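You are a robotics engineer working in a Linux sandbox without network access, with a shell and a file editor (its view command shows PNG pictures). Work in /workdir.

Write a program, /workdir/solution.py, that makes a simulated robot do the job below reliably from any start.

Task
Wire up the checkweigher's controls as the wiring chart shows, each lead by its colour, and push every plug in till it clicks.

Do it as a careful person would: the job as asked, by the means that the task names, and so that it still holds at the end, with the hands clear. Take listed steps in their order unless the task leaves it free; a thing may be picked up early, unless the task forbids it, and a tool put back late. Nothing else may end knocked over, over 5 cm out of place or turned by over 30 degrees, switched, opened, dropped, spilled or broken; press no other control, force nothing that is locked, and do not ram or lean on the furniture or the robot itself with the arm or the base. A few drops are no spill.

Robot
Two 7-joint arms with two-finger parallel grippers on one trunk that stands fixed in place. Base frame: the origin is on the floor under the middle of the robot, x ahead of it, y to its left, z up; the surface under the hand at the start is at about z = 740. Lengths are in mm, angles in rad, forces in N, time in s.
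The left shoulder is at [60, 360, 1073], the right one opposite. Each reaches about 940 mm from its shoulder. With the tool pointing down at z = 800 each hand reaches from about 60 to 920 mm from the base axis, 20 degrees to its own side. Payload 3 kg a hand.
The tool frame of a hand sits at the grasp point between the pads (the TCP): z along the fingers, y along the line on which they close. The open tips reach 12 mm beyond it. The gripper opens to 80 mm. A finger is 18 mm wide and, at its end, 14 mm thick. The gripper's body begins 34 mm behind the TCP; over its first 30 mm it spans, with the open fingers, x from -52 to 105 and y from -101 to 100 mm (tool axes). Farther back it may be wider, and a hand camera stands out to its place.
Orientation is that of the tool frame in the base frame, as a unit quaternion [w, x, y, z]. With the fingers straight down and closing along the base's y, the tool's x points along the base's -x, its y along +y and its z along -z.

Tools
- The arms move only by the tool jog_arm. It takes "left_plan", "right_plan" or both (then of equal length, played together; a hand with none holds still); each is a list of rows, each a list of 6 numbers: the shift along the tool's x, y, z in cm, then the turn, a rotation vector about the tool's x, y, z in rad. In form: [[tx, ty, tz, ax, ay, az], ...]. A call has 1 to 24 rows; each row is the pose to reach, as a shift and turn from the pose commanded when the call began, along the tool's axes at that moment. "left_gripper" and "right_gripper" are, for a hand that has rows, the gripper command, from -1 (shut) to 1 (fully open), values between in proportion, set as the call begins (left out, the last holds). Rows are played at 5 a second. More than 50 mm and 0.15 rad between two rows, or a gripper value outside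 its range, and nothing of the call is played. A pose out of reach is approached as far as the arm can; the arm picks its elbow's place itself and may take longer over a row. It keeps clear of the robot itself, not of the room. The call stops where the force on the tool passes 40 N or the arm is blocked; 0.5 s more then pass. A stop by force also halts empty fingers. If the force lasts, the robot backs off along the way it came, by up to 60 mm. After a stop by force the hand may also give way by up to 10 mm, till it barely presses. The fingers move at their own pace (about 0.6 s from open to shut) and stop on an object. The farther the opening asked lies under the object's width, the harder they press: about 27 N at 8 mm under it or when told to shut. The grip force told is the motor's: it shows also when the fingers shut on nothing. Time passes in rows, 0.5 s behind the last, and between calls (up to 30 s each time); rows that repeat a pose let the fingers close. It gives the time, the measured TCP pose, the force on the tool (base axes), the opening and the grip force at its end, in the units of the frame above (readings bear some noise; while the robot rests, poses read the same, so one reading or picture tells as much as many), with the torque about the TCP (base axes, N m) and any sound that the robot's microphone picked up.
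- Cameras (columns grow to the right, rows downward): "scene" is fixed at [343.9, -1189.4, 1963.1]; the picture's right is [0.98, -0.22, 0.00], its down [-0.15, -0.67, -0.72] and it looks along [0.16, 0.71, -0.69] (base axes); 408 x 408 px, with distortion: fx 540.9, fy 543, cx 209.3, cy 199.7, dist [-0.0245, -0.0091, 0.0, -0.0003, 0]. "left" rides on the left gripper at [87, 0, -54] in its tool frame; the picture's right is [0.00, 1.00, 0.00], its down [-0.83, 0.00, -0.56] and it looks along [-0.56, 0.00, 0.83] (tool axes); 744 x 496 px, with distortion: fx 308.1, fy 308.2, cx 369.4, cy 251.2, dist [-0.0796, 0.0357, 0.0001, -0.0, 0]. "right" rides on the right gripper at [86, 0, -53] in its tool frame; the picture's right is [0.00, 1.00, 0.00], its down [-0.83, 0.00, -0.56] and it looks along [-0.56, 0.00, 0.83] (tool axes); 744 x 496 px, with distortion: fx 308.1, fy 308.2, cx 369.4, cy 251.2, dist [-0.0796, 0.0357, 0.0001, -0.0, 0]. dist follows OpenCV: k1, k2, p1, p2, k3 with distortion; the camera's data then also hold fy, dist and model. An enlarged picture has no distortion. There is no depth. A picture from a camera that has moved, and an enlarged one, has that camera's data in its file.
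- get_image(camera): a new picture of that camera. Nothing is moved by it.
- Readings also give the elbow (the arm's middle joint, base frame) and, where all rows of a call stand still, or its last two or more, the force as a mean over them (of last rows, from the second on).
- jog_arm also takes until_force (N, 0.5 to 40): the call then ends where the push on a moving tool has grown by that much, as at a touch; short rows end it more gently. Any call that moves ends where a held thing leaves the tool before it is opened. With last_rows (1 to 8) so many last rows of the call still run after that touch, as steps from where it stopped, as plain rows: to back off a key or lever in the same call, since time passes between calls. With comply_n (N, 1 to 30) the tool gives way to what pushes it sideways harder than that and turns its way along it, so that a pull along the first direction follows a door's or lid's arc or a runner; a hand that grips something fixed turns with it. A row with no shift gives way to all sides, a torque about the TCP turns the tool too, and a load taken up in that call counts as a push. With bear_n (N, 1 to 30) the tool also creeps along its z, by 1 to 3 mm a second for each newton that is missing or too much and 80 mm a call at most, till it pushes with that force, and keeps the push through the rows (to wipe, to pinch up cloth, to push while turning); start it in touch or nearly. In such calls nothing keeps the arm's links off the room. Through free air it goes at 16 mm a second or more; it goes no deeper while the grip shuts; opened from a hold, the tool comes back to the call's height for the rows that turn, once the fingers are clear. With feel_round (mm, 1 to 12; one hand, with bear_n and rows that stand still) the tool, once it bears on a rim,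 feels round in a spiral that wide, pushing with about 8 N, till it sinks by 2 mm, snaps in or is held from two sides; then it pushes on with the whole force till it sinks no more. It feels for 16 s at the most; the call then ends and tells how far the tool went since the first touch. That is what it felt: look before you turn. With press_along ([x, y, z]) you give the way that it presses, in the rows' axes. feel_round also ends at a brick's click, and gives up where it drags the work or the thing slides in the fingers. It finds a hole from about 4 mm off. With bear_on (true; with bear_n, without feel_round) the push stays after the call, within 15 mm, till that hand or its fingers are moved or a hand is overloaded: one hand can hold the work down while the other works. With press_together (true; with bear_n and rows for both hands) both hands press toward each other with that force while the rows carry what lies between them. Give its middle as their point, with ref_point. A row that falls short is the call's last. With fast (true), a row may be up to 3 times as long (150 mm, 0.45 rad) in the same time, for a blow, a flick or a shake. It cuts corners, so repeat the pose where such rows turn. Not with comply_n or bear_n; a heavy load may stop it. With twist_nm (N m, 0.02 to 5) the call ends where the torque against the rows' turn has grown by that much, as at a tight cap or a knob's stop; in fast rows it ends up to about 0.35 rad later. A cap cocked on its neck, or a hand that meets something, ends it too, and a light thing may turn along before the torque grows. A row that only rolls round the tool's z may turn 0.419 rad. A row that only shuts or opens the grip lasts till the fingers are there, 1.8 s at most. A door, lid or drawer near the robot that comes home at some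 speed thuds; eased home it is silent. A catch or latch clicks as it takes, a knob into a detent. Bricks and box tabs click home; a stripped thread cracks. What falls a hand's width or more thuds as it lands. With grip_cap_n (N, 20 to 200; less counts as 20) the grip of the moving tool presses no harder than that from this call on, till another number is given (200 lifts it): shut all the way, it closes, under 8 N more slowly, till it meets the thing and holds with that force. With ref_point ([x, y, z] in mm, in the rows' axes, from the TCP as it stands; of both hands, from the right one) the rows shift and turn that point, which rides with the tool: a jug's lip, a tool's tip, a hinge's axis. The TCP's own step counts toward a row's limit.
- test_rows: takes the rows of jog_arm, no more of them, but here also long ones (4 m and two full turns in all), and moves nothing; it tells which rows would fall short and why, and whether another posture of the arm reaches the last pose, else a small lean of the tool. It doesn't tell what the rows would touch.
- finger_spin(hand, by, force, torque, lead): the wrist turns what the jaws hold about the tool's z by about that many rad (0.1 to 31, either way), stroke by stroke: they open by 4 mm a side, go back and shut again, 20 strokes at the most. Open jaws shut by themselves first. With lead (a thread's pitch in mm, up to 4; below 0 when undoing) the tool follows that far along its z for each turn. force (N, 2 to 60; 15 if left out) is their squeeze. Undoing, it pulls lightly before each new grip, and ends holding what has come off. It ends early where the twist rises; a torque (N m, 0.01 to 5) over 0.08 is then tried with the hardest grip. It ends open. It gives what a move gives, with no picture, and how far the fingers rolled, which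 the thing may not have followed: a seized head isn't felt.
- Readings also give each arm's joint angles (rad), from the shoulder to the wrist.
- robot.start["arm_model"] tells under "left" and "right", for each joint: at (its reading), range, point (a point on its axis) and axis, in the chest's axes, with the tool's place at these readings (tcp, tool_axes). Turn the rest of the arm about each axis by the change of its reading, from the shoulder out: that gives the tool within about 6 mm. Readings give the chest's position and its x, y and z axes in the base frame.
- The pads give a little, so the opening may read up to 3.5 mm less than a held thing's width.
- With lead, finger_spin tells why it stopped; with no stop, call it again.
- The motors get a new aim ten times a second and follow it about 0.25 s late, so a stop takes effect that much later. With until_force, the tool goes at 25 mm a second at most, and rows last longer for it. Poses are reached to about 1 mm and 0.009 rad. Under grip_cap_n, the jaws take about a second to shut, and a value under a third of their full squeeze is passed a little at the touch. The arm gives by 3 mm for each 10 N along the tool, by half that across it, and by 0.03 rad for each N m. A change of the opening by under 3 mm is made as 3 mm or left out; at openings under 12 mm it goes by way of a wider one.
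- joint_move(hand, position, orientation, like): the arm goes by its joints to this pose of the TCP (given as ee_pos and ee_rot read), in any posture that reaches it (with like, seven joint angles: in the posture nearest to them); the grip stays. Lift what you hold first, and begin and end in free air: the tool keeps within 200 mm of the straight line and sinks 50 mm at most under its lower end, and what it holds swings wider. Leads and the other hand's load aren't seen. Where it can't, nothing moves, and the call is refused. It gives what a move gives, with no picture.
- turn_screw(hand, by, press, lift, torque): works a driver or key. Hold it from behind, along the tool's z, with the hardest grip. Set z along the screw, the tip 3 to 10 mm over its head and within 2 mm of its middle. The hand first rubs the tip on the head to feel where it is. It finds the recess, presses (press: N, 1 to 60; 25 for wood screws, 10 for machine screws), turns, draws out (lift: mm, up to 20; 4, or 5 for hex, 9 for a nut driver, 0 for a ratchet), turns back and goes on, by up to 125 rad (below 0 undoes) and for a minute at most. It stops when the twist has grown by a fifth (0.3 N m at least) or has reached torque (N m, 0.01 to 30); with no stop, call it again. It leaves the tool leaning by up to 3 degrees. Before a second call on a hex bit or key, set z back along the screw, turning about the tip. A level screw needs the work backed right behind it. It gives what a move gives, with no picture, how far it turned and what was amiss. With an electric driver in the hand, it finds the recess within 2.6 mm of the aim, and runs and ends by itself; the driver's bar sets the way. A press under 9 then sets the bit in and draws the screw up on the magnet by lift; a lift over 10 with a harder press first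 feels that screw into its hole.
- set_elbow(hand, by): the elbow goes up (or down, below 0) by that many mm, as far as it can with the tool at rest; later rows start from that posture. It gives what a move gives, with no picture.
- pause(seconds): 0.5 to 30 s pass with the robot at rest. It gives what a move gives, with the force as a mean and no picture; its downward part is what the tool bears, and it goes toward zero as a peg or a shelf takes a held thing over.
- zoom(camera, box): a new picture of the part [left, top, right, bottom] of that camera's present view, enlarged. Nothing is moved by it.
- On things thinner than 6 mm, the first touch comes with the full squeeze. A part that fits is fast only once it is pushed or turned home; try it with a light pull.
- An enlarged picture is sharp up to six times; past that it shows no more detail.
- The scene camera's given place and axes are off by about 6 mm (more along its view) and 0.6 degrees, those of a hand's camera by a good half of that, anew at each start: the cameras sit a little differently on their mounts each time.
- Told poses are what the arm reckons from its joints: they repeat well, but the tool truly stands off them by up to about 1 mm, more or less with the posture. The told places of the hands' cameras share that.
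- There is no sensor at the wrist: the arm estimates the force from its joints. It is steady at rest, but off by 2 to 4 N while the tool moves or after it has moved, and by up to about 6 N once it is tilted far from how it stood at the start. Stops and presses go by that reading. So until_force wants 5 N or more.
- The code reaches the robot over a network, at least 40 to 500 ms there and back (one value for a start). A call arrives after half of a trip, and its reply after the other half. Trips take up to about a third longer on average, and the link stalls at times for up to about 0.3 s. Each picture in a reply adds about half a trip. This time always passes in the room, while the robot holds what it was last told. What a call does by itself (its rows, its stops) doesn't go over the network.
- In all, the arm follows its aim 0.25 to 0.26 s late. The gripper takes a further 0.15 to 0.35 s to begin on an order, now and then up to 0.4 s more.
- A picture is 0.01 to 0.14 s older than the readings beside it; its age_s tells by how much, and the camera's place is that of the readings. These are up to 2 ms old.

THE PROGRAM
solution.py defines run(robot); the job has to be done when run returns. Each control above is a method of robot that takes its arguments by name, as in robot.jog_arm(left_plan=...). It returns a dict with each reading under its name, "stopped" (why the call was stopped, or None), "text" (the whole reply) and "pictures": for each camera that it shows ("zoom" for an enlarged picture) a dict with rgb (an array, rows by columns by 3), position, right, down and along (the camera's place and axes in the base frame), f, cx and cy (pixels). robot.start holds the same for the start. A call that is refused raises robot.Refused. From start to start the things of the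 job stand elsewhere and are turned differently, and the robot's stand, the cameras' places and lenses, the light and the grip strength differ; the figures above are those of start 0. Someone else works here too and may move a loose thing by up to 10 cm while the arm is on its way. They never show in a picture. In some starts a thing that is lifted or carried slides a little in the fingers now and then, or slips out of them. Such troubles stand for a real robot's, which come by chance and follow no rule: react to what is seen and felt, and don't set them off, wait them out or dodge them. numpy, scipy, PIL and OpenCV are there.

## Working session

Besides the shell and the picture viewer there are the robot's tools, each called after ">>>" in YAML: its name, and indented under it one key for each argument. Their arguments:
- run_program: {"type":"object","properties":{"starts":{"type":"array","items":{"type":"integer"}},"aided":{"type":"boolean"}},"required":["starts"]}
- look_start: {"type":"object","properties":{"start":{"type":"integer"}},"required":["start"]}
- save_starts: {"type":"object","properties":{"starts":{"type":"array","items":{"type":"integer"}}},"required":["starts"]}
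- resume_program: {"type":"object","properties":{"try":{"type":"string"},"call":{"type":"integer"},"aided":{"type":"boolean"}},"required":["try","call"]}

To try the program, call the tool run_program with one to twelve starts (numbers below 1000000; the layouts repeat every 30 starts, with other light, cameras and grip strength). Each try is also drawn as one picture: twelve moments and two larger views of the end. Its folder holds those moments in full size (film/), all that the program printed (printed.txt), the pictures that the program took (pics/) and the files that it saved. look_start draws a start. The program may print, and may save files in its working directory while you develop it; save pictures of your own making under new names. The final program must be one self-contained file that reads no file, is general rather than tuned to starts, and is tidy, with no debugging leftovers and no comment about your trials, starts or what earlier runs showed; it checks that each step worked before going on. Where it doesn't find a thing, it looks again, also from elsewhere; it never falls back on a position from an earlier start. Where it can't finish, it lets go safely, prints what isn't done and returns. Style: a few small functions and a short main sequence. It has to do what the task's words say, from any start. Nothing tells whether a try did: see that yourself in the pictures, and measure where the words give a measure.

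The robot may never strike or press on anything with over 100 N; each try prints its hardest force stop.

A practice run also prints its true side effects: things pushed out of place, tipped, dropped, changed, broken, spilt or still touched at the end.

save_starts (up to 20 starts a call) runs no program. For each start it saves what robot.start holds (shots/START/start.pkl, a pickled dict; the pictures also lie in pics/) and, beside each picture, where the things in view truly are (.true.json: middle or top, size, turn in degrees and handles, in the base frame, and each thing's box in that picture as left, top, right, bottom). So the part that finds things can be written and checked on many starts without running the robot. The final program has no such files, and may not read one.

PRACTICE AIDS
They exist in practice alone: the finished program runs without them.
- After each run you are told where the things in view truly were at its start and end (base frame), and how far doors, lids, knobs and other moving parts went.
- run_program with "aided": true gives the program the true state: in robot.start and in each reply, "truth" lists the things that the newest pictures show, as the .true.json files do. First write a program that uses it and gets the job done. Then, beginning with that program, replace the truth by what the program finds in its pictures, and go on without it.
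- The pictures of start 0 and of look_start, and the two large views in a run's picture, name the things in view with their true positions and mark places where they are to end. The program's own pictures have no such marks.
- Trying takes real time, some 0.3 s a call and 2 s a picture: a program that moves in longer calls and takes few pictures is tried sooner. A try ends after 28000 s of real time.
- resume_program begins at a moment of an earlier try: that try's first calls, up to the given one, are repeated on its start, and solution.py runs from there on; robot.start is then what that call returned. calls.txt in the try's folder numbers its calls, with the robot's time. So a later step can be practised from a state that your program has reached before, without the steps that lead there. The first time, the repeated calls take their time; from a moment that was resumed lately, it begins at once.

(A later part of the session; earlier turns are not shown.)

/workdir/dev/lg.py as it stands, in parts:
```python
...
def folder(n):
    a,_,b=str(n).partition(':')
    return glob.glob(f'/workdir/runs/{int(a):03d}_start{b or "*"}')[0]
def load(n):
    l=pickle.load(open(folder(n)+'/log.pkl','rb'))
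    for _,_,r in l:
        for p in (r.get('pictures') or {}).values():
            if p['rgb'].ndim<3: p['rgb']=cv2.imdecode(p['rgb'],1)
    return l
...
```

>>> run_program:
  starts: [12,13,14,15,16,17,18,19,4,7,8,11]
  aided: true

```text
start 12: the program ran to its end; ended at 529 s after 259 calls; force stops 0; side effects: none; picture: runs/014_start12/film.png
truly, at the start (base frame, mm): green lead middle [418.0, 48.0, 743.0]; green plug middle [526.0, 122.0, 747.0], turned -74.0 degrees; green plug middle [549.0, 41.0, 747.0], turned -74.0 degrees; yellow lead middle [418.0, 193.0, 743.0]; yellow plug middle [521.0, 274.0, 747.0], turned -70.0 degrees; yellow plug middle [549.0, 195.0, 747.0], turned -70.0 degrees; red lead middle [436.0, -170.0, 743.0]; red plug middle [560.0, -128.0, 747.0], turned -90.0 degrees; red plug middle [561.0, -212.0, 747.0], turned -90.0 degrees; blue lead middle [446.0, -60.0, 743.0]; blue plug middle [568.0, -13.0, 747.0], turned -87.0 degrees; blue plug middle [572.0, -97.0, 747.0], turned -87.0 degrees; black lead middle [415.0, -337.0, 743.0]; black plug middle [528.0, -270.0, 747.0], turned -78.0 degrees; black plug middle [545.0, -352.0, 747.0], turned -78.0 degrees
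truly, at the end (base frame, mm): green lead middle [523.0, 112.0, 759.0]; green plug middle [645.0, 165.0, 780.0], turned -90.0 degrees; green plug middle [645.0, 64.0, 780.0], turned -90.0 degrees; yellow lead middle [535.0, 144.0, 764.0]; yellow plug middle [645.0, 265.0, 780.0], turned -90.0 degrees; yellow plug middle [645.0, 22.0, 780.0], turned -90.0 degrees; red lead middle [541.0, -155.0, 761.0]; red plug middle [645.0, -20.0, 780.0], turned -90.0 degrees; red plug middle [645.0, -290.0, 780.0], turned -90.0 degrees; blue lead middle [525.0, -129.0, 758.0]; blue plug middle [645.0, -62.0, 780.0], turned -90.0 degrees; blue plug middle [645.0, -200.0, 780.0], turned -90.0 degrees; black lead middle [541.0, -239.0, 762.0]; black plug middle [645.0, -104.0, 780.0], turned -90.0 degrees; black plug middle [645.0, -375.0, 780.0], turned -90.0 degrees

start 13: the program ran to its end; ended at 469 s after 264 calls; force stops 0; side effects: none; picture: runs/014_start13/film.png
truly, at the start (base frame, mm): green lead middle [490.0, 90.0, 743.0]; green plug middle [609.0, 145.0, 747.0], turned -82.0 degrees; green plug middle [618.0, 65.0, 747.0], turned -85.0 degrees; yellow lead middle [457.0, 203.0, 743.0]; yellow plug middle [565.0, 274.0, 747.0], turned -73.0 degrees; yellow plug middle [590.0, 195.0, 747.0], turned -80.0 degrees; red lead middle [468.0, -104.0, 744.0]; red plug middle [598.0, -122.0, 747.0], turned -115.0 degrees; red plug middle [561.0, -197.0, 747.0], turned -116.0 degrees; blue lead middle [488.0, -25.0, 744.0]; blue plug middle [612.0, 15.0, 747.0], turned -90.0 degrees; blue plug middle [612.0, -69.0, 747.0], turned -91.0 degrees; black lead middle [438.0, -313.0, 743.0]; black plug middle [565.0, -278.0, 747.0], turned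 -93.0 degrees; black plug middle [560.0, -362.0, 747.0], turned -93.0 degrees
truly, at the end (base frame, mm): green lead middle [573.0, 112.0, 759.0]; green plug middle [695.0, 165.0, 780.0], turned -90.0 degrees; green plug middle [695.0, 64.0, 780.0], turned -90.0 degrees; yellow lead middle [585.0, 144.0, 763.0]; yellow plug middle [695.0, 265.0, 780.0], turned -90.0 degrees; yellow plug middle [695.0, 22.0, 780.0], turned -90.0 degrees; red lead middle [591.0, -154.0, 761.0]; red plug middle [695.0, -20.0, 780.0], turned -90.0 degrees; red plug middle [695.0, -290.0, 780.0], turned -90.0 degrees; blue lead middle [574.0, -126.0, 757.0]; blue plug middle [695.0, -62.0, 780.0], turned -90.0 degrees; blue plug middle [695.0, -200.0, 779.0], turned -90.0 degrees; black lead middle [591.0, -240.0, 761.0]; black plug middle [695.0, -104.0, 780.0], turned -90.0 degrees; black plug middle [695.0, -375.0, 780.0], turned -90.0 degrees

start 14: the program ran to its end; ended at 541 s after 266 calls; force stops 0; side effects: none; picture: runs/014_start14/film.png
truly, at the start (base frame, mm): green lead middle [482.0, 12.0, 743.0]; green plug middle [599.0, 72.0, 747.0], turned -81.0 degrees; green plug middle [612.0, -11.0, 747.0], turned -81.0 degrees; yellow lead middle [473.0, 177.0, 743.0]; yellow plug middle [596.0, 221.0, 747.0], turned -89.0 degrees; yellow plug middle [598.0, 137.0, 747.0], turned -89.0 degrees; red lead middle [415.0, -124.0, 744.0]; red plug middle [539.0, -84.0, 747.0], turned -88.0 degrees; red plug middle [539.0, -166.0, 747.0], turned -90.0 degrees; blue lead middle [507.0, -84.0, 743.0]; blue plug middle [635.0, -54.0, 747.0], turned -96.0 degrees; blue plug middle [626.0, -138.0, 747.0], turned -96.0 degrees; black lead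 middle [448.0, -302.0, 743.0]; black plug middle [555.0, -227.0, 747.0], turned -74.0 degrees; black plug middle [579.0, -308.0, 747.0], turned -74.0 degrees
truly, at the end (base frame, mm): green lead middle [573.0, 61.0, 758.0]; green plug middle [695.0, 115.0, 780.0], turned -90.0 degrees; green plug middle [695.0, 14.0, 780.0], turned -90.0 degrees; yellow lead middle [585.0, 94.0, 763.0]; yellow plug middle [695.0, 215.0, 780.0], turned -90.0 degrees; yellow plug middle [695.0, -28.0, 780.0], turned -90.0 degrees; red lead middle [591.0, -203.0, 762.0]; red plug middle [695.0, -70.0, 780.0], turned -90.0 degrees; red plug middle [695.0, -340.0, 780.0], turned -90.0 degrees; blue lead middle [575.0, -183.0, 759.0]; blue plug middle [695.0, -112.0, 780.0], turned -90.0 degrees; blue plug middle [695.0, -250.0, 780.0], turned -90.0 degrees; black lead middle [591.0, -288.0, 764.0]; black plug middle [695.0, -154.0, 780.0], turned -90.0 degrees; black plug middle [695.0, -425.0, 780.0], turned -90.0 degrees

start 15: the program ran to its end; ended at 485 s after 286 calls; force stops 0; side effects: none; picture: runs/014_start15/film.png
truly, at the start (base frame, mm): green lead middle [468.0, 94.0, 745.0]; green plug middle [572.0, 173.0, 747.0], turned -70.0 degrees; green plug middle [599.0, 94.0, 748.0], turned -76.0 degrees; yellow lead middle [402.0, 305.0, 742.0]; yellow plug middle [533.0, 296.0, 747.0], turned -113.0 degrees; yellow plug middle [501.0, 219.0, 747.0], turned -113.0 degrees; red lead middle [417.0, -24.0, 743.0]; red plug middle [555.0, 13.0, 748.0], turned -84.0 degrees; red plug middle [526.0, -70.0, 747.0], turned -91.0 degrees; blue lead middle [491.0, 52.0, 743.0]; blue plug middle [629.0, 44.0, 747.0], turned -109.0 degrees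; blue plug middle [583.0, -32.0, 747.0], turned -108.0 degrees; black lead middle [417.0, -198.0, 743.0]; black plug middle [536.0, -142.0, 747.0], turned -83.0 degrees; black plug middle [545.0, -225.0, 747.0], turned -83.0 degrees
truly, at the end (base frame, mm): green lead middle [573.0, 162.0, 758.0]; green plug middle [695.0, 215.0, 780.0], turned -90.0 degrees; green plug middle [695.0, 114.0, 780.0], turned -90.0 degrees; yellow lead middle [585.0, 195.0, 763.0]; yellow plug middle [695.0, 315.0, 780.0], turned -90.0 degrees; yellow plug middle [695.0, 72.0, 780.0], turned -90.0 degrees; red lead middle [590.0, -104.0, 762.0]; red plug middle [695.0, 30.0, 780.0], turned -90.0 degrees; red plug middle [695.0, -240.0, 780.0], turned -90.0 degrees; blue lead middle [574.0, -82.0, 758.0]; blue plug middle [695.0, -12.0, 780.0], turned -90.0 degrees; blue plug middle [695.0, -150.0, 779.0], turned -91.0 degrees; black lead middle [590.0, -190.0, 765.0]; black plug middle [695.0, -54.0, 780.0], turned -90.0 degrees; black plug middle [695.0, -325.0, 780.0], turned -90.0 degrees

start 16: the program ran to its end; ended at 466 s after 275 calls; force stops 0; side effects: none; picture: runs/014_start16/film.png
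truly, at the start (base frame, mm): green lead middle [505.0, 265.0, 743.0]; green plug middle [634.0, 288.0, 747.0], turned -99.0 degrees; green plug middle [622.0, 205.0, 747.0], turned -99.0 degrees; yellow lead middle [523.0, 373.0, 743.0]; yellow plug middle [649.0, 410.0, 747.0], turned -92.0 degrees; yellow plug middle [646.0, 326.0, 747.0], turned -92.0 degrees; red lead middle [495.0, 40.0, 743.0]; red plug middle [619.0, 82.0, 747.0], turned -90.0 degrees; red plug middle [620.0, -2.0, 747.0], turned -90.0 degrees; blue lead middle [548.0, 80.0, 744.0]; blue plug middle [670.0, 130.0, 747.0], turned -87.0 degrees; blue plug middle [674.0, 46.0, 747.0], turned -87.0 degrees; black lead middle [429.0, -109.0, 740.0]; black plug middle [558.0, -87.0, 747.0], turned -99.0 degrees; black plug middle [545.0, -169.0, 747.0], turned -99.0 degrees
truly, at the end (base frame, mm): green lead middle [623.0, 261.0, 758.0]; green plug middle [745.0, 315.0, 780.0], turned -90.0 degrees; green plug middle [745.0, 214.0, 780.0], turned -90.0 degrees; yellow lead middle [635.0, 293.0, 763.0]; yellow plug middle [745.0, 415.0, 780.0], turned -90.0 degrees; yellow plug middle [745.0, 172.0, 780.0], turned -90.0 degrees; red lead middle [640.0, -4.0, 763.0]; red plug middle [745.0, 130.0, 780.0], turned -90.0 degrees; red plug middle [745.0, -140.0, 780.0], turned -90.0 degrees; blue lead middle [625.0, 16.0, 757.0]; blue plug middle [745.0, 88.0, 780.0], turned -90.0 degrees; blue plug middle [745.0, -50.0, 780.0], turned -90.0 degrees; black lead middle [640.0, -90.0, 763.0]; black plug middle [745.0, 46.0, 780.0], turned -90.0 degrees; black plug middle [745.0, -225.0, 779.0], turned -90.0 degrees

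start 17: the program ran to its end; ended at 535 s after 259 calls; force stops 0; side effects: none; picture: runs/014_start17/film.png
truly, at the start (base frame, mm): green lead middle [484.0, 146.0, 744.0]; green plug middle [614.0, 164.0, 747.0], turned -100.0 degrees; green plug middle [599.0, 83.0, 747.0], turned -101.0 degrees; yellow lead middle [539.0, 307.0, 743.0]; yellow plug middle [656.0, 367.0, 747.0], turned -81.0 degrees; yellow plug middle [668.0, 284.0, 747.0], turned -81.0 degrees; red lead middle [546.0, -49.0, 743.0]; red plug middle [676.0, -29.0, 747.0], turned -100.0 degrees; red plug middle [662.0, -111.0, 747.0], turned -100.0 degrees; blue lead middle [560.0, 83.0, 743.0]; blue plug middle [685.0, 124.0, 747.0], turned -90.0 degrees; blue plug middle [684.0, 40.0, 747.0], turned -90.0 degrees; black lead middle [454.0, -141.0, 742.0]; black plug middle [585.0, -154.0, 747.0], turned -114.0 degrees; black plug middle [551.0, -230.0, 747.0], turned -114.0 degrees
truly, at the end (base frame, mm): green lead middle [623.0, 211.0, 758.0]; green plug middle [745.0, 265.0, 780.0], turned -89.0 degrees; green plug middle [745.0, 164.0, 780.0], turned -90.0 degrees; yellow lead middle [634.0, 245.0, 763.0]; yellow plug middle [745.0, 365.0, 780.0], turned -90.0 degrees; yellow plug middle [745.0, 122.0, 780.0], turned -90.0 degrees; red lead middle [641.0, -54.0, 760.0]; red plug middle [745.0, 80.0, 779.0], turned -90.0 degrees; red plug middle [745.0, -190.0, 780.0], turned -90.0 degrees; blue lead middle [625.0, -30.0, 758.0]; blue plug middle [745.0, 38.0, 780.0], turned -90.0 degrees; blue plug middle [745.0, -100.0, 780.0], turned -90.0 degrees; black lead middle [641.0, -139.0, 761.0]; black plug middle [745.0, -4.0, 780.0], turned -90.0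 degrees; black plug middle [745.0, -275.0, 780.0], turned -90.0 degrees

start 18: the program ran to its end; ended at 441 s after 259 calls; force stops 0; side effects: none; picture: runs/014_start18/film.png
truly, at the start (base frame, mm): green lead middle [521.0, 236.0, 743.0]; green plug middle [644.0, 283.0, 747.0], turned -87.0 degrees; green plug middle [648.0, 199.0, 747.0], turned -87.0 degrees; yellow lead middle [541.0, 431.0, 743.0]; yellow plug middle [673.0, 433.0, 747.0], turned -108.0 degrees; yellow plug middle [647.0, 353.0, 747.0], turned -108.0 degrees; red lead middle [551.0, -51.0, 743.0]; red plug middle [667.0, 12.0, 747.0], turned -80.0 degrees; red plug middle [681.0, -71.0, 747.0], turned -80.0 degrees; blue lead middle [526.0, 78.0, 743.0]; blue plug middle [632.0, 155.0, 747.0], turned -72.0 degrees; blue plug middle [657.0, 75.0, 747.0], turned -72.0 degrees; black lead middle [517.0, -217.0, 743.0]; black plug middle [624.0, -142.0, 747.0], turned -74.0 degrees; black plug middle [648.0, -223.0, 747.0], turned -74.0 degrees
truly, at the end (base frame, mm): green lead middle [623.0, 262.0, 759.0]; green plug middle [745.0, 315.0, 780.0], turned -90.0 degrees; green plug middle [745.0, 214.0, 780.0], turned -90.0 degrees; yellow lead middle [634.0, 294.0, 763.0]; yellow plug middle [745.0, 415.0, 780.0], turned -90.0 degrees; red lead middle [641.0, -5.0, 761.0]; red plug middle [745.0, 130.0, 780.0], turned -90.0 degrees; red plug middle [745.0, -140.0, 780.0], turned -90.0 degrees; blue lead middle [625.0, 20.0, 758.0]; blue plug middle [745.0, 88.0, 780.0], turned -90.0 degrees; blue plug middle [745.0, -50.0, 780.0], turned -90.0 degrees; black lead middle [641.0, -89.0, 763.0]; black plug middle [745.0, 46.0, 780.0], turned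 -90.0 degrees; black plug middle [745.0, -225.0, 780.0], turned -90.0 degrees

start 19: the program ran to its end; ended at 437 s after 259 calls; force stops 0; side effects: none; picture: runs/014_start19/film.png
truly, at the start (base frame, mm): green lead middle [530.0, 201.0, 743.0]; green plug middle [654.0, 243.0, 747.0], turned -90.0 degrees; green plug middle [654.0, 159.0, 747.0], turned -90.0 degrees; yellow lead middle [535.0, 351.0, 743.0]; yellow plug middle [666.0, 362.0, 747.0], turned -104.0 degrees; yellow plug middle [646.0, 281.0, 747.0], turned -104.0 degrees; red lead middle [488.0, -12.0, 743.0]; red plug middle [605.0, 48.0, 747.0], turned -82.0 degrees; red plug middle [617.0, -35.0, 747.0], turned -82.0 degrees; blue lead middle [546.0, 74.0, 744.0]; blue plug middle [668.0, 124.0, 747.0], turned -86.0 degrees; blue plug middle [673.0, 41.0, 747.0], turned -86.0 degrees; black lead middle [473.0, -252.0, 743.0]; black plug middle [566.0, -159.0, 747.0], turned -64.0 degrees; black plug middle [603.0, -234.0, 747.0], turned -64.0 degrees; wiring chart middle [980.0, -57.0, 873.0], turned -97.0 degrees
truly, at the end (base frame, mm): green lead middle [623.0, 211.0, 758.0]; green plug middle [745.0, 265.0, 780.0], turned -90.0 degrees; green plug middle [745.0, 164.0, 780.0], turned -90.0 degrees; yellow lead middle [635.0, 244.0, 763.0]; yellow plug middle [745.0, 365.0, 780.0], turned -90.0 degrees; yellow plug middle [745.0, 122.0, 780.0], turned -90.0 degrees; red lead middle [640.0, -54.0, 762.0]; red plug middle [745.0, 80.0, 780.0], turned -90.0 degrees; red plug middle [745.0, -190.0, 780.0], turned -90.0 degrees; blue lead middle [624.0, -33.0, 758.0]; blue plug middle [745.0, 38.0, 780.0], turned -90.0 degrees; blue plug middle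 [745.0, -100.0, 780.0], turned -90.0 degrees; black lead middle [640.0, -139.0, 764.0]; black plug middle [745.0, -4.0, 780.0], turned -90.0 degrees; black plug middle [745.0, -275.0, 780.0], turned -90.0 degrees

start 4: the program ran to its end; ended at 441 s after 272 calls; force stops 0; side effects: none; picture: runs/014_start4/film.png
truly, at the start (base frame, mm): green lead middle [415.0, 108.0, 743.0]; green plug middle [540.0, 150.0, 747.0], turned -90.0 degrees; green plug middle [540.0, 66.0, 747.0], turned -90.0 degrees; yellow lead middle [438.0, 239.0, 743.0]; yellow plug middle [555.0, 298.0, 747.0], turned -82.0 degrees; yellow plug middle [567.0, 215.0, 747.0], turned -82.0 degrees; red lead middle [396.0, -124.0, 744.0]; red plug middle [507.0, -54.0, 747.0], turned -75.0 degrees; red plug middle [528.0, -135.0, 747.0], turned -75.0 degrees; blue lead middle [451.0, -46.0, 743.0]; blue plug middle [574.0, 10.0, 747.0], turned -84.0 degrees; blue plug middle [574.0, -75.0, 747.0], turned -81.0 degrees; black lead middle [430.0, -380.0, 743.0]; black plug middle [535.0, -301.0, 747.0], turned -72.0 degrees; black plug middle [561.0, -380.0, 747.0], turned -72.0 degrees; wiring chart middle [884.0, 57.0, 873.0], turned -92.0 degrees
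truly, at the end (base frame, mm): green lead middle [523.0, 111.0, 758.0]; green plug middle [645.0, 165.0, 779.0], turned -90.0 degrees; green plug middle [645.0, 64.0, 780.0], turned -90.0 degrees; yellow lead middle [535.0, 144.0, 762.0]; yellow plug middle [645.0, 265.0, 779.0], turned -90.0 degrees; yellow plug middle [645.0, 22.0, 780.0], turned -90.0 degrees; red lead middle [540.0, -155.0, 763.0]; red plug middle [645.0, -20.0, 780.0], turned -90.0 degrees; red plug middle [645.0, -290.0, 780.0], turned -90.0 degrees; blue lead middle [525.0, -135.0, 757.0]; blue plug middle [644.0, -63.0, 780.0], turned -88.0 degrees; blue plug middle [645.0, -200.0, 780.0], turned -90.0 degrees; black lead middle [540.0, -239.0, 765.0]; black plug middle [645.0, -104.0, 780.0], turned -90.0 degrees; black plug middle [645.0, -375.0, 780.0], turned -90.0 degrees

start 7: the program ran to its end; ended at 505 s after 268 calls; force stops 0; side effects: none; picture: runs/014_start7/film.png
truly, at the start (base frame, mm): green lead middle [468.0, 22.0, 744.0]; green plug middle [571.0, 92.0, 748.0], turned -78.0 degrees; green plug middle [604.0, 14.0, 747.0], turned -75.0 degrees; yellow lead middle [456.0, 119.0, 744.0]; yellow plug middle [542.0, 220.0, 747.0], turned -60.0 degrees; yellow plug middle [584.0, 146.0, 747.0], turned -59.0 degrees; red lead middle [461.0, -175.0, 743.0]; red plug middle [566.0, -95.0, 747.0], turned -73.0 degrees; red plug middle [592.0, -175.0, 747.0], turned -71.0 degrees; blue lead middle [497.0, -97.0, 744.0]; blue plug middle [624.0, -52.0, 747.0], turned -89.0 degrees; blue plug middle [618.0, -136.0, 747.0], turned -87.0 degrees; black lead middle [466.0, -312.0, 743.0]; black plug middle [597.0, -306.0, 747.0], turned -106.0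 degrees; black plug middle [574.0, -387.0, 747.0], turned -106.0 degrees; wiring chart middle [912.0, -82.0, 873.0], turned -88.0 degrees
truly, at the end (base frame, mm): green lead middle [573.0, 59.0, 758.0]; green plug middle [694.0, 114.0, 780.0], turned -88.0 degrees; green plug middle [695.0, 14.0, 780.0], turned -90.0 degrees; yellow lead middle [585.0, 94.0, 762.0]; yellow plug middle [695.0, 215.0, 779.0], turned -90.0 degrees; yellow plug middle [695.0, -28.0, 780.0], turned -90.0 degrees; red lead middle [591.0, -203.0, 762.0]; red plug middle [695.0, -70.0, 780.0], turned -90.0 degrees; red plug middle [695.0, -340.0, 780.0], turned -90.0 degrees; blue lead middle [574.0, -183.0, 759.0]; blue plug middle [695.0, -112.0, 780.0], turned -90.0 degrees; blue plug middle [695.0, -250.0, 780.0], turned -90.0 degrees; black lead middle [590.0, -289.0, 765.0]; black plug middle [695.0, -154.0, 779.0], turned -90.0 degrees; black plug middle [695.0, -425.0, 780.0], turned -90.0 degrees

start 8: the program ran to its end; ended at 504 s after 274 calls; force stops 0; side effects: none; picture: runs/014_start8/film.png
truly, at the start (base frame, mm): green lead middle [469.0, 181.0, 743.0]; green plug middle [600.0, 188.0, 747.0], turned -106.0 degrees; green plug middle [578.0, 107.0, 747.0], turned -106.0 degrees; yellow lead middle [454.0, 297.0, 743.0]; yellow plug middle [583.0, 320.0, 747.0], turned -99.0 degrees; yellow plug middle [570.0, 237.0, 747.0], turned -99.0 degrees; red lead middle [422.0, -94.0, 744.0]; red plug middle [522.0, -8.0, 747.0], turned -66.0 degrees; red plug middle [552.0, -85.0, 747.0], turned -67.0 degrees; blue lead middle [497.0, -40.0, 743.0]; blue plug middle [604.0, 34.0, 747.0], turned -73.0 degrees; blue plug middle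 [629.0, -46.0, 747.0], turned -73.0 degrees; black lead middle [399.0, -179.0, 744.0]; black plug middle [527.0, -209.0, 747.0], turned -115.0 degrees; black plug middle [489.0, -271.0, 747.0], turned -121.0 degrees
truly, at the end (base frame, mm): green lead middle [573.0, 161.0, 758.0]; green plug middle [695.0, 215.0, 780.0], turned -90.0 degrees; green plug middle [695.0, 114.0, 780.0], turned -90.0 degrees; yellow lead middle [585.0, 194.0, 763.0]; yellow plug middle [695.0, 315.0, 780.0], turned -90.0 degrees; yellow plug middle [695.0, 72.0, 780.0], turned -90.0 degrees; red lead middle [592.0, -105.0, 762.0]; red plug middle [695.0, 30.0, 780.0], turned -90.0 degrees; red plug middle [695.0, -240.0, 780.0], turned -90.0 degrees; blue lead middle [575.0, -84.0, 756.0]; blue plug middle [695.0, -12.0, 780.0], turned -90.0 degrees; blue plug middle [694.0, -150.0, 779.0], turned -89.0 degrees; black lead middle [591.0, -189.0, 762.0]; black plug middle [695.0, -54.0, 780.0], turned -90.0 degrees; black plug middle [695.0, -325.0, 780.0], turned -90.0 degrees

start 11: the program ran to its end; ended at 397 s after 257 calls; force stops 0; side effects: none; picture: runs/014_start11/film.png
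truly, at the start (base frame, mm): green lead middle [391.0, 103.0, 744.0]; green plug middle [518.0, 120.0, 747.0], turned -103.0 degrees; green plug middle [506.0, 35.0, 747.0], turned -101.0 degrees; yellow lead middle [403.0, 203.0, 744.0]; yellow plug middle [523.0, 267.0, 747.0], turned -80.0 degrees; yellow plug middle [527.0, 186.0, 747.0], turned -78.0 degrees; red lead middle [394.0, -31.0, 744.0]; red plug middle [521.0, -38.0, 747.0], turned -114.0 degrees; red plug middle [497.0, -119.0, 747.0], turned -112.0 degrees; blue lead middle [462.0, -35.0, 743.0]; blue plug middle [587.0, 4.0, 747.0], turned -91.0 degrees; blue plug middle [587.0, -80.0, 747.0], turned -90.0 degrees; black lead middle [448.0, -205.0, 743.0]; black plug middle [579.0, -189.0, 747.0], turned -102.0 degrees; black plug middle [562.0, -271.0, 747.0], turned -102.0 degrees
truly, at the end (base frame, mm): green lead middle [523.0, 113.0, 758.0]; green plug middle [645.0, 165.0, 780.0], turned -90.0 degrees; green plug middle [645.0, 64.0, 780.0], turned -90.0 degrees; yellow lead middle [535.0, 141.0, 760.0]; yellow plug middle [645.0, 265.0, 780.0], turned -90.0 degrees; yellow plug middle [645.0, 22.0, 780.0], turned -90.0 degrees; red lead middle [540.0, -151.0, 762.0]; red plug middle [645.0, -20.0, 780.0], turned -90.0 degrees; red plug middle [645.0, -290.0, 780.0], turned -91.0 degrees; blue lead middle [524.0, -135.0, 759.0]; blue plug middle [645.0, -62.0, 780.0], turned -90.0 degrees; blue plug middle [645.0, -200.0, 780.0], turned -90.0 degrees; black lead middle [542.0, -238.0, 760.0]; black plug middle [645.0, -104.0, 780.0], turned -90.0 degrees; black plug middle [645.0, -375.0, 780.0], turned -90.0 degrees
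```

```bash
cd /workdir; python3 dev/sm.py 14 | grep -v "check.*\[\(-0\.[0-9]\|1\.[0-9]\)" | cut -c1-150; python3 dev/seat.py 14
```

```text
===== 014_start4 #270 
#156   entry 40 27 covered 153.12 -> 20.09  < red port 3 right >
#160   grasp [0.5 0.0 0.1] 0.00 [1.2 0.3 0.0]  < red port 3 right >
#169   entry 20 0 covered 325.17 -> 24.29  < red port 3 right >
#189   entry 40 -9 covered 166.42 -> 24.28  < red belt encoder right >
#245    ! []  OUT OF REACH  < black port 5 right >
#246    ! []  OUT OF REACH  < black port 5 right >
===== 014_start7 #266 
#133   entry 0 22 covered 130.36 -> 23.80  < yellow port 2 left >
#137   grasp [-0.2 -0.6 0.3] 0.00 [-1.0 -1.0 0.3]  < yellow port 2 left >
#153   held [-0.6 -0.6 -1.3] 2.87 0.55 13.30 yellow  < yellow port 2 left >
#226  seen black [-129.6 -238.4] 22.37 0.44 0.31  <  >
#230   entry -31 0 covered 260.50 -> 20.19  < black port 5 right >
#260  check port 1 [-1.0 0.0 0.0] -0.08 0.46 green  <  >
===== 014_start8 #272 
#22 cal right [709.3 31.0 779.7] 0.08 [0.443, -0.724, 0.388, 0.0, -0.004, -0.006] 20 0.24  <  >
#133   entry -35 0 covered 167.00 -> 24.80  < yellow port 2 left >
#156   entry 40 -15 covered 165.44 -> 4.21  < red port 3 right >
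#164   held [-5.1 -0.1 -0.2] 0.11 0.43 13.50 red  < red port 3 right >
#176   entry 40 9 covered 150.61 -> 13.15  < red belt encoder right >
#184   held [-3.4 -0.1 -0.3] -9.42 0.31 13.50 red  < red belt encoder right >
#236   entry -14 0 covered 289.84 -> 22.75  < black port 5 right >
#256  check reject valve [-1.0 -1.1 0.0] 0.33 0.40 blue  <  >
===== 014_start11 #255 
#22 cal right [660.8 -18.3 779.7] -0.04 [-1.727, 0.719, 4.516, -0.005, 0.002, -0.001] 20 0.18  <  >
#37   held [0.4 1.9 0.1] 0.23 0.63 13.60 blue  < blue reject valve right >
#57   held [0.6 1.8 0.0] 2.50 0.63 13.40 blue  < blue port 4 right >
#164   held [-1.0 1.9 1.8] -4.37 0.60 13.60 red  < red port 3 right >
#184   held [0.9 1.7 -0.1] 0.22 0.62 13.40 red  < red belt encoder right >
#199   entry 0 19 covered 155.60 -> 10.31  < black port 5 right >
#207   held [1.5 1.7 -0.0] 0.69 0.54 13.60 black  < black port 5 right >
#219   entry 7 -25 covered 179.97 -> 17.94  < black warning beacon right >
#227   held [1.9 1.7 -0.1] 0.77 0.57 13.40 black  < black warning beacon right >
===== 014_start12 #257 
#29   entry 17 1 covered 136.86 -> 23.48  < blue reject valve right >
#57   held [0.3 1.4 0.2] 0.19 0.61 13.30 blue  < blue port 4 right >
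#133   entry -26 6 covered 139.70 -> 19.50  < yellow port 2 left >
#156   entry -37 -8 covered 153.06 -> 23.38  < red belt encoder right >
#217   entry -5 0 covered 158.92 -> 21.84  < black port 5 right >
#232    ! []  OUT OF REACH  < black port 5 right >
#233    ! []  OUT OF REACH  < black port 5 right >
===== 014_start13 #262 
#37   held [0.1 1.1 0.1] 0.47 0.60 13.40 blue  < blue reject valve right >
#133   entry -27 6 covered 140.22 -> 24.69  < yellow port 2 left >
#164   held [-0.5 1.1 -0.2] 0.52 0.58 13.30 red  < red belt encoder right >
#176   entry 0 -12 covered 159.68 -> 13.16  < red port 3 right >
#180   grasp [0.6 0.2 2.2] 13.10 [-1.2 -0.7 3.8]  < red port 3 right >
#184   held [-1.6 1.0 -2.5] 0.86 0.54 13.10 red  < red port 3 right >
#237  check reject valve [-2.9 0.7 0.0] -2.37 0.42 blue  <  >
#246  check reject valve [-1.6 0.1 0.0] -1.13 0.44 blue  <  >
===== 014_start14 #264 
#133   entry -26 7 covered 147.03 -> 19.76  < yellow port 2 left >
#156   entry 22 -2 covered 387.80 -> 24.95  < red port 3 right >
#159    ! [] stopped in row 1 (right hand): the force on the tool changed by as much as was asked; the commanded pose now lies on the row's line, as f
#164   held [-5.6 -0.4 -0.3] 0.27 0.54 13.20 red  < red port 3 right >
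#176   entry 40 26 covered 197.73 -> 24.58  < red belt encoder right >
#178    ! [] stopped in row 6 (right hand): the force on the tool changed by as much as was asked; the commanded pose now lies on the row's line, as f
#178   grasp [48.5 -7.2 14.1] 23.20 [-0.1 2.4 3.3]  < red belt encoder right >
#186   entry 40 42 covered 164.65 -> -0.00  < red belt encoder right >
#195   held [3.2 -0.4 -0.3] -0.30 0.60 13.50 red  < red belt encoder right >
#208   entry -16 0 covered 149.68 -> 24.43  < black port 5 right >
#211    ! [] stopped in row 3 (right hand): the force on the tool changed by as much as was asked; the commanded pose now lies on the row's line, as f
#212   grasp [0.1 0.1 2.0] 13.20 [0.5 1.5 2.0]  < black port 5 right >
#216   held [0.4 -0.4 -2.7] 0.55 0.51 13.20 black  < black port 5 right >
#228   entry -26 -7 covered 175.62 -> 18.76  < black warning beacon right >
#236   held [2.6 -0.4 -0.9] 0.49 0.55 13.20 black  < black warning beacon right >
===== 014_start15 #284 
#37   held [-0.2 1.4 0.7] -0.31 0.61 13.50 blue  < blue reject valve right >
#142    ! []  OUT OF REACH  < yellow port 2 left >
#143    ! []  OUT OF REACH  < yellow port 2 left >
#145    ! [] stopped in row 7 (left hand): the force on the tool changed by as much as was asked; the commanded pose now lies on the row's line, as fa
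#153   entry -17 0 covered 154.25 -> 19.22  < yellow port 2 left >
#176   entry 18 -3 covered 146.26 -> 23.32  < red port 3 right >
#184   held [-4.7 1.2 -1.1] 0.26 0.54 13.30 red  < red port 3 right >
#196   entry 40 20 covered 205.99 -> 24.42  < red belt encoder right >
#198    ! [] stopped in row 14 (right hand): the force on the tool changed by as much as was asked; the commanded pose now lies on the row's line, as 
#198   grasp [26.3 -27.1 5.0] 22.70 [0.1 2.6 3.5]  < red belt encoder right >
#206   close [-184.0 -128.7] -58.14 0.58  < red belt encoder right >
#206   entry 40 43 covered 195.43 -> -0.00  < red belt encoder right >
#215   held [0.8 1.1 2.0] 0.51 0.62 13.50 red  < red belt encoder right >
#236   held [1.3 1.1 1.4] -0.39 0.57 13.30 black  < black warning beacon right >
===== 014_start16 #273 
#12 cal left [760.0 128.5 779.7] -0.01 [1.52, -2.687, -2.747, -0.005, 0.002, 0.003] 21 0.18  <  >
#92   entry -24 0 covered 352.63 -> 24.27  < green load cell left >
#133   entry -26 6 covered 141.03 -> 17.13  < yellow port 2 left >
#144   push [8.7 0.6 -0.3] [-30.6 3.8 7.8] 13.70 heard: snap  < yellow port 2 left >
#154   entry -42 8 covered 161.35 -> 25.17  < red port 3 left >
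#157    ! [] stopped in row 3 (left hand): the force on the tool changed by as much as was asked; the commanded pose now lies on the row's line, as fa
#158   grasp [-0.5 -0.5 3.9] 13.40 [-2.1 -1.9 4.3]  < red port 3 left >
#162   held [1.7 -0.6 -3.8] 1.14 0.52 13.40 red  < red port 3 left >
#165    ! [] stopped in row 7 (left hand): the force on the tool changed by as much as was asked; the commanded pose now lies on the row's line, as fa
#196   entry 40 -17 covered 153.18 -> 23.18  < red belt encoder right >
#237   close [-186.3 -202.2] 58.47 0.48  < black port 5 right >
#269  check port 1 [-1.0 0.0 0.0] 0.37 0.43 green  <  >
===== 014_start17 #257 
#12 cal left [759.4 81.2 779.7] -0.17 [1.08, 1.224, 3.466, -0.0, 0.002, -0.0] 20 0.20  <  >
#37   held [0.4 1.1 0.4] 0.20 0.60 13.50 blue  < blue reject valve right >
#59   held [-0.3 1.3 -0.3] -0.07 0.57 13.50 blue  < blue port 4 left >
#80   held [-1.3 1.4 0.5] -0.72 0.59 13.50 green  < green load cell left >
#92   entry -12 0 covered 159.16 -> 35.09  < green port 1 left >
#100   held [0.5 1.2 2.2] -5.30 0.53 13.50 green  < green port 1 left >
#121   held [0.0 1.6 -0.3] 0.39 0.60 13.50 yellow  < yellow photo eye left >
#133   entry 0 18 covered 138.89 -> 15.65  < yellow port 2 left >
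#141   held [-1.1 1.3 0.5] -0.41 0.60 13.20 yellow  < yellow port 2 left >
#156   entry 2 -12 covered 150.83 -> 19.86  < red belt encoder right >
#164   held [-0.7 1.2 0.1] 1.68 0.61 13.20 red  < red belt encoder right >
#186   held [-0.0 1.3 0.5] 1.64 0.52 13.50 red  < red port 3 left >
#209   held [2.2 1.3 -0.1] 0.10 0.55 13.20 black  < black warning beacon right >
#221   entry -4 0 covered 39.07 -> 18.41  < black port 5 right >
#229   held [-0.6 1.2 -0.3] 0.90 0.50 13.50 black  < black port 5 right >
===== 014_start18 #257 
#22 cal right [760.8 130.8 779.7] 0.10 [-2.611, 0.978, -4.147, -0.005, 0.002, 0.001] 21 0.16  <  >
#133   entry -5 3 covered 72.38 -> 23.40  < yellow port 2 left >
#156   entry -7 -3 covered 91.53 -> 22.43  < red belt encoder right >
===== 014_start19 #257 
#92   entry -22 -1 covered 108.22 -> 24.87  < green load cell left >
#133   entry -27 3 covered 142.49 -> 24.09  < yellow port 2 left >
#158   entry -3 2 covered 55.38 -> 24.91  < red port 3 left >
#221   close [-192.2 -229.3] 58.47 0.53  < black port 5 right >
== 4 
   port 4 #60:0,0,0 #158:0,3,0 #160:-1,3,0 #162:-1,2,0 #171:-1,2,1
== 7 
   load cell #103:0,0,0 #104:0,0,1 #135:-1,3,2 #139:-1,4,0 #147:-1,3,0 #148:-1,2,1
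== 8 
   reject valve #40:0,0,-1 #41:0,0,0 #187:0,-1,3 #188:0,0,3 #197:-1,1,4 #198:-1,1,5 #200:-1,1,4 #201:-1,1,3
== 11 
== 12 
== 13 
   reject valve #40:0,0,0 #178:-1,-7,8 #181:-2,-2,4 #186:-2,-1,4 #240:-2,0,4 #241:0,0,3 #242:0,0,4 #243:0,0,3
== 14 
== 15 
== 16 
== 17 
== 18 
== 19 
```

```bash
cd /workdir; cat > dev/jt.py <<'E'
import sys; sys.path.insert(0,'dev')
from lg import *
from scipy.spatial.transform import Rotation as R
def eul(q):
    w,x,y,z=q; return (R.from_matrix(R.from_quat([x,y,z,w]).as_matrix()@np.diag([-1,1,-1.])).as_euler('ZYX',degrees=True)).round(0)
l=pickle.load(open(folder(sys.argv[1])+'/log.pkl','rb'))
for i in range(int(sys.argv[2]),int(sys.argv[3])+1):
    n,kw,r=l[i]
    if n in('jog_arm','joint_move'):
        s='left' if 'left_plan' in kw or kw.get('hand')=='left' else 'right'
        print(i,s[0],n[:3],np.round(r[s+'_ee_pos']),eul(r[s+'_ee_rot']),np.round(r[s+'_joint angles'],2),np.round(r[s+'_elbow']),r[s+'_width'],[t[-95:] for t in r['text'].splitlines() if 'out of reach' in t] or '')
E
python3 dev/jt.py 14:15 125 165; echo; python3 dev/jt.py 14:12 210 236; echo; python3 dev/jt.py 14:4 225 248
```

```text
125 l jog [687. 315. 788.] [  0. -25.  -0.] [ 0.17  0.66 -0.06  2.14  0.23 -0.09 -0.1 ] [ 315.  321. 1273.] 13.5 
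126 l jog [687. 315. 788.] [  0. -25.  -0.] [ 0.17  0.65 -0.06  2.14  0.23 -0.09 -0.1 ] [ 315.  320. 1273.] 24.5 
127 l jog [652. 315. 864.] [  0. -25.  -0.] [ 0.26  0.4  -0.15  2.33  0.22 -0.01 -0.08] [ 254.  320. 1333.] 24.5 
128 l jog [519. 193. 929.] [ 0. -0. -0.] [ 0.68  0.05 -0.33  2.42  0.02  0.67  0.34] [ 149.  323. 1385.] 79.9 
131 l jog [512. 206. 877.] [-45.   0.  -0.] [ 0.6   0.14 -0.26  2.47  0.08  0.53 -0.52] [ 175.  308. 1374.] 79.9 
134 l jog [500. 218. 785.] [-46. -25.   0.] [ 0.2   0.41  0.2   2.38  2.01  0.1  -2.42] [ 253.  303. 1330.] 23.4 
135 l jog [500. 218. 761.] [-46. -25.   0.] [ 0.26  0.48  0.13  2.34  2.12  0.13 -2.53] [ 269.  293. 1315.] 23.4 
136 l jog [500. 218. 755.] [-46. -25.  -0.] [ 0.27  0.5   0.12  2.33  2.14  0.14 -2.55] [ 272.  291. 1312.] 23.4 
137 l jog [500. 218. 755.] [-46. -25.   0.] [ 0.27  0.5   0.12  2.33  2.14  0.14 -2.55] [ 272.  291. 1312.] 13.3 
138 l jog [484. 234. 775.] [-46. -25.  -0.] [ 0.22  0.41  0.15  2.42  2.1   0.14 -2.53] [ 253.  304. 1331.] 13.3 
139 l jog [484. 234. 817.] [-46. -25.  -0.] [ 0.15  0.27  0.25  2.51  1.85  0.11 -2.25] [ 217.  315. 1356.] 13.3 
140 l jog [653.  72. 818.] [ -0. -25.  -0.] [ 0.62  0.94 -0.09  1.28  2.84 -0.58 -2.35] [ 312.  191. 1194.] 13.3 
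142 l jog [661.  72. 788.] [  0. -25.  -1.] [ 0.59  1.02 -0.06  1.21  2.82 -0.56 -2.34] [ 322.  191. 1169.] 13.3 ['can: row 5 (row 5: joint 5, 6 at its end (1 is at the shoulder); short by 7.0 mm and 0.017 rad)']
143 l jog [660.  73. 807.] [  0. -25.  -1.] [ 0.58  0.97 -0.05  1.23  2.81 -0.58 -2.34] [ 319.  195. 1182.] 13.3 ['an: row 3 (row 3: joint 5, 6 at its end (1 is at the shoulder); short by 11.0 mm and 0.017 rad)']
144 l jog [540. 220. 777.] [  0. -25.  -0.] [ 0.84  0.61 -0.36  2.15  2.45 -0.04 -1.88] [ 245.  198. 1288.] 13.3 
145 l jog [540. 219. 759.] [  0. -25.  -0.] [ 0.85  0.66 -0.38  2.13  2.5  -0.01 -1.91] [ 251.  189. 1275.] 13.3 
146 l jog [540. 220. 759.] [  0. -25.  -0.] [ 0.85  0.66 -0.38  2.13  2.5  -0.01 -1.91] [ 251.  189. 1275.] 25.2 
147 l jog [504. 219. 836.] [  0. -25.  -0.] [ 0.91  0.4  -0.39  2.29  2.45 -0.13 -1.9 ] [ 203.  227. 1335.] 25.4 
148 l jog [519. 192. 929.] [ 0. -0.  0.] [ 1.83  0.62 -1.49  2.36  0.82  0.92 -0.22] [  90.  155. 1326.] 79.9 
151 l jog [560. 205. 876.] [-46.   0.   0.] [ 1.44  0.58 -1.12  2.26  0.78  0.77 -1.02] [ 161.  169. 1318.] 79.9 
154 l jog [537. 229. 784.] [-46. -25.   0.] [ 1.08  0.57 -0.71  2.37  1.84  0.49 -2.04] [ 214.  189. 1305.] 22.7 
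155 l jog [549. 218. 760.] [-46. -25.   0.] [ 1.05  0.66 -0.67  2.3   1.89  0.51 -2.05] [ 227.  173. 1282.] 22.9 
156 l jog [549. 218. 756.] [-46. -25.   0.] [ 1.04  0.68 -0.66  2.29  1.91  0.52 -2.06] [ 229.  171. 1279.] 22.7 
157 l jog [549. 218. 756.] [-46. -25.   0.] [ 1.04  0.68 -0.66  2.29  1.91  0.52 -2.06] [ 229.  171. 1278.] 13.3 
158 l jog [522. 246. 774.] [-46. -25.   0.] [ 1.05  0.57 -0.71  2.41  1.9   0.5  -2.13] [ 217.  193. 1306.] 13.3 
159 l jog [522. 246. 817.] [-46. -25.   0.] [ 1.11  0.43 -0.77  2.46  1.74  0.44 -2.01] [ 194.  220. 1336.] 13.3 
160 l jog [653.  71. 818.] [ -0. -25.   0.] [ 1.35  0.94 -0.83  1.93  1.15  0.34 -0.21] [ 184.   93. 1214.] 13.3 
162 l jog [673.  71. 788.] [ -0. -25.   0.] [ 1.27  1.03 -0.78  1.83  1.19  0.33 -0.22] [ 205.   90. 1186.] 13.3 
163 l jog [675.  72. 787.] [ -0. -25.   0.] [ 1.26  1.03 -0.79  1.82  1.17  0.35 -0.21] [ 206.   90. 1185.] 13.3 
164 l jog [688.  72. 788.] [ -0. -24.   0.] [ 1.24  1.05 -0.79  1.78  1.15  0.38 -0.2 ] [ 215.   93. 1179.] 13.3 
165 l jog [688.  72. 787.] [ -0. -25.   0.] [ 1.23  1.05 -0.78  1.78  1.16  0.36 -0.21] [ 215.   93. 1180.] 13.3 

210 r jog [ 637. -376.  788.] [ -0. -25.   0.] [-0.14  0.61  0.27  2.22  0.99 -0.21 -0.96] [ 306. -372. 1287.] 25.3 
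211 r jog [ 601. -376.  866.] [ -0. -25.   0.] [ 0.18  0.31 -0.05  2.42  1.01 -0.04 -0.88] [ 234. -333. 1348.] 25.3 
212 r jog [ 468. -239.  930.] [0. 0. 0.] [ 1.12 -0.18 -0.86  2.62 -0.22  0.65  0.45] [ 114. -391. 1394.] 79.8 
215 r jog [ 542. -250.  877.] [36.  0.  0.] [ 1.03  0.26 -0.78  2.4   0.34  0.58 -0.64] [ 180. -272. 1364.] 79.8 
218 r jog [ 524. -263.  785.] [ 36. -25.  -0.] [ 0.54  0.43 -0.22  2.38  1.96  0.22 -2.19] [ 245. -270. 1327.] 23.0 
219 r jog [ 528. -260.  761.] [ 36. -25.  -0.] [ 0.56  0.51 -0.24  2.33  2.05  0.25 -2.26] [ 260. -258. 1310.] 23.0 
220 r jog [ 528. -260.  756.] [ 36. -25.  -0.] [ 0.56  0.52 -0.24  2.32  2.07  0.25 -2.28] [ 263. -255. 1306.] 23.0 
221 r jog [ 528. -260.  756.] [ 36. -25.  -0.] [ 0.56  0.52 -0.24  2.32  2.07  0.25 -2.28] [ 263. -255. 1306.] 13.4 
222 r jog [ 506. -276.  776.] [ 36. -25.  -0.] [ 0.56  0.43 -0.26  2.42  2.05  0.25 -2.3 ] [ 244. -270. 1328.] 13.3 
223 r jog [ 507. -276.  818.] [ 36. -25.  -0.] [ 0.54  0.29 -0.23  2.49  1.85  0.19 -2.11] [ 213. -290. 1353.] 13.3 
224 r jog [ 603. -102.  818.] [  0. -25.  -0.] [ 0.32  0.76  0.39  1.74  2.04 -0.56 -1.65] [ 310. -243. 1248.] 13.4 
226 r jog [ 623. -104.  788.] [  0. -24.  -0.] [ 0.34  0.87  0.35  1.61  2.08 -0.55 -1.73] [ 326. -237. 1218.] 13.3 
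227 r jog [ 625. -103.  788.] [  0. -24.  -0.] [ 0.33  0.88  0.36  1.6   2.08 -0.56 -1.74] [ 327. -237. 1215.] 13.3 
228 r jog [ 637. -104.  789.] [ -0. -24.  -0.] [ 0.36  0.91  0.3   1.49  2.23 -0.57 -1.9 ] [ 331. -233. 1204.] 13.3 
229 r jog [ 637. -104.  789.] [ -0. -24.   0.] [ 0.36  0.9   0.29  1.51  2.22 -0.55 -1.88] [ 329. -232. 1207.] 13.3 
230 r jog [ 637. -104.  789.] [ -0. -24.   0.] [ 0.36  0.9   0.29  1.52  2.22 -0.55 -1.88] [ 329. -232. 1208.] 25.3 
231 r jog [ 603. -103.  865.] [ -0. -24.   0.] [ 0.41  0.67  0.24  1.66  2.4  -0.57 -1.98] [ 290. -238. 1270.] 25.3 
232 r jog [ 608. -171.  869.] [ -0. -19.   0.] [ 0.38  0.64  0.04  1.64  2.86 -0.57 -2.52] [ 296. -263. 1277.] 80.0 ['can: row 2 (row 2: joint 5, 6 at its end (1 is at the shoulder); short by 9.0 mm and 0.017 rad)']
233 r jog [ 607. -172.  878.] [ -0. -19.   0.] [ 0.38  0.62  0.04  1.66  2.86 -0.58 -2.52] [ 291. -265. 1283.] 80.0 ['an: row 1 (row 1: joint 5, 6 at its end (1 is at the shoulder); short by 11.0 mm and 0.017 rad)']
234 r jog [ 450. -173.  940.] [ -0. -25.   1.] [ 0.66  0.09  0.04  2.35  2.44 -0.44 -1.85] [ 146. -289. 1380.] 80.0 
235 r joi [ 480. -481. 1020.] [ 0. -0.  0.] [-0.17 -0.27 -0.11  2.5  -0.03  0.9  -0.26] [  54. -368. 1399.] 80.0 
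236 r jog [ 629. -375.  884.] [-0. -0. -0.] [-0.03  0.33  0.    2.15 -0.01  0.65 -0.01] [ 241. -365. 1345.] 80.0 

225 r jog [ 470. -241.  930.] [-0.  0. -0.] [ 0.72 -0.13 -0.45  2.62 -0.09  0.64  0.35] [ 108. -365. 1396.] 80.1 
228 r jog [ 556. -280.  878.] [27. -0.  0.] [ 0.63  0.22 -0.45  2.39  0.18  0.56 -0.44] [ 195. -307. 1366.] 80.1 
231 r jog [ 541. -287.  785.] [ 27. -25.   0.] [ 0.19  0.46  0.08  2.29  2.12  0.06 -2.32] [ 269. -313. 1320.] 22.4 
232 r jog [ 541. -287.  761.] [ 27. -25.   0.] [ 0.23  0.52  0.03  2.25  2.22  0.1  -2.43] [ 283. -306. 1305.] 22.4 
233 r jog [ 541. -287.  756.] [ 27. -25.   0.] [ 0.24  0.54  0.01  2.24  2.24  0.11 -2.44] [ 286. -304. 1302.] 22.4 
234 r jog [ 541. -287.  756.] [ 27. -25.   0.] [ 0.24  0.54  0.01  2.24  2.24  0.11 -2.44] [ 286. -304. 1302.] 13.4 
235 r jog [ 521. -297.  776.] [ 27. -25.   0.] [ 0.23  0.45  0.01  2.34  2.22  0.11 -2.43] [ 265. -310. 1322.] 13.4 
236 r jog [ 521. -297.  818.] [ 27. -25.   0.] [ 0.1   0.33  0.18  2.41  1.99  0.04 -2.2 ] [ 236. -329. 1346.] 13.4 
237 r jog [ 605. -105.  818.] [ -0. -25.  -0.] [ 0.54  0.74  0.08  1.66  2.45 -0.46 -1.96] [ 292. -213. 1249.] 13.4 
239 r jog [ 624. -104.  788.] [ -0. -25.  -0.] [ 0.51  0.85  0.1   1.56  2.41 -0.46 -1.96] [ 310. -211. 1220.] 13.4 
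240 r jog [ 625. -105.  788.] [ -0. -25.  -0.] [ 0.51  0.85  0.1   1.56  2.41 -0.46 -1.96] [ 311. -211. 1220.] 13.4 
241 r jog [ 639. -104.  789.] [ -0. -24.  -0.] [ 0.45  0.9   0.16  1.47  2.41 -0.52 -2.01] [ 322. -218. 1206.] 13.4 
242 r jog [ 639. -104.  789.] [ -0. -25.  -0.] [ 0.46  0.89  0.15  1.48  2.4  -0.51 -2.  ] [ 321. -218. 1208.] 13.4 
243 r jog [ 639. -104.  789.] [ -0. -25.  -0.] [ 0.46  0.89  0.15  1.48  2.4  -0.51 -2.  ] [ 321. -218. 1208.] 24.4 
244 r jog [ 604. -104.  865.] [ -0. -25.  -0.] [ 0.45  0.67  0.2   1.68  2.4  -0.55 -1.97] [ 286. -233. 1271.] 24.4 
245 r jog [ 610. -183.  869.] [ -0. -18.   0.] [ 0.34  0.64  0.06  1.65  2.86 -0.57 -2.54] [ 298. -271. 1278.] 80.1 ['can: row 3 (row 3: joint 5, 6 at its end (1 is at the shoulder); short by 39.0 mm and 0.07 rad)']
246 r jog [ 609. -183.  879.] [ -0. -19.   0.] [ 0.34  0.61  0.06  1.66  2.85 -0.58 -2.54] [ 293. -272. 1284.] 80.1 ['an: row 1 (row 1: joint 5, 6 at its end (1 is at the shoulder); short by 11.0 mm and 0.017 rad)']
247 r jog [ 450. -184.  939.] [ -0. -25.   0.] [ 0.66  0.08  0.01  2.37  2.46 -0.43 -1.88] [ 145. -293. 1381.] 80.1 
248 r joi [ 480. -480. 1020.] [0. 0. 0.] [-0.19 -0.27 -0.09  2.5  -0.03  0.91 -0.26] [  54. -366. 1399.] 80.1 
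```

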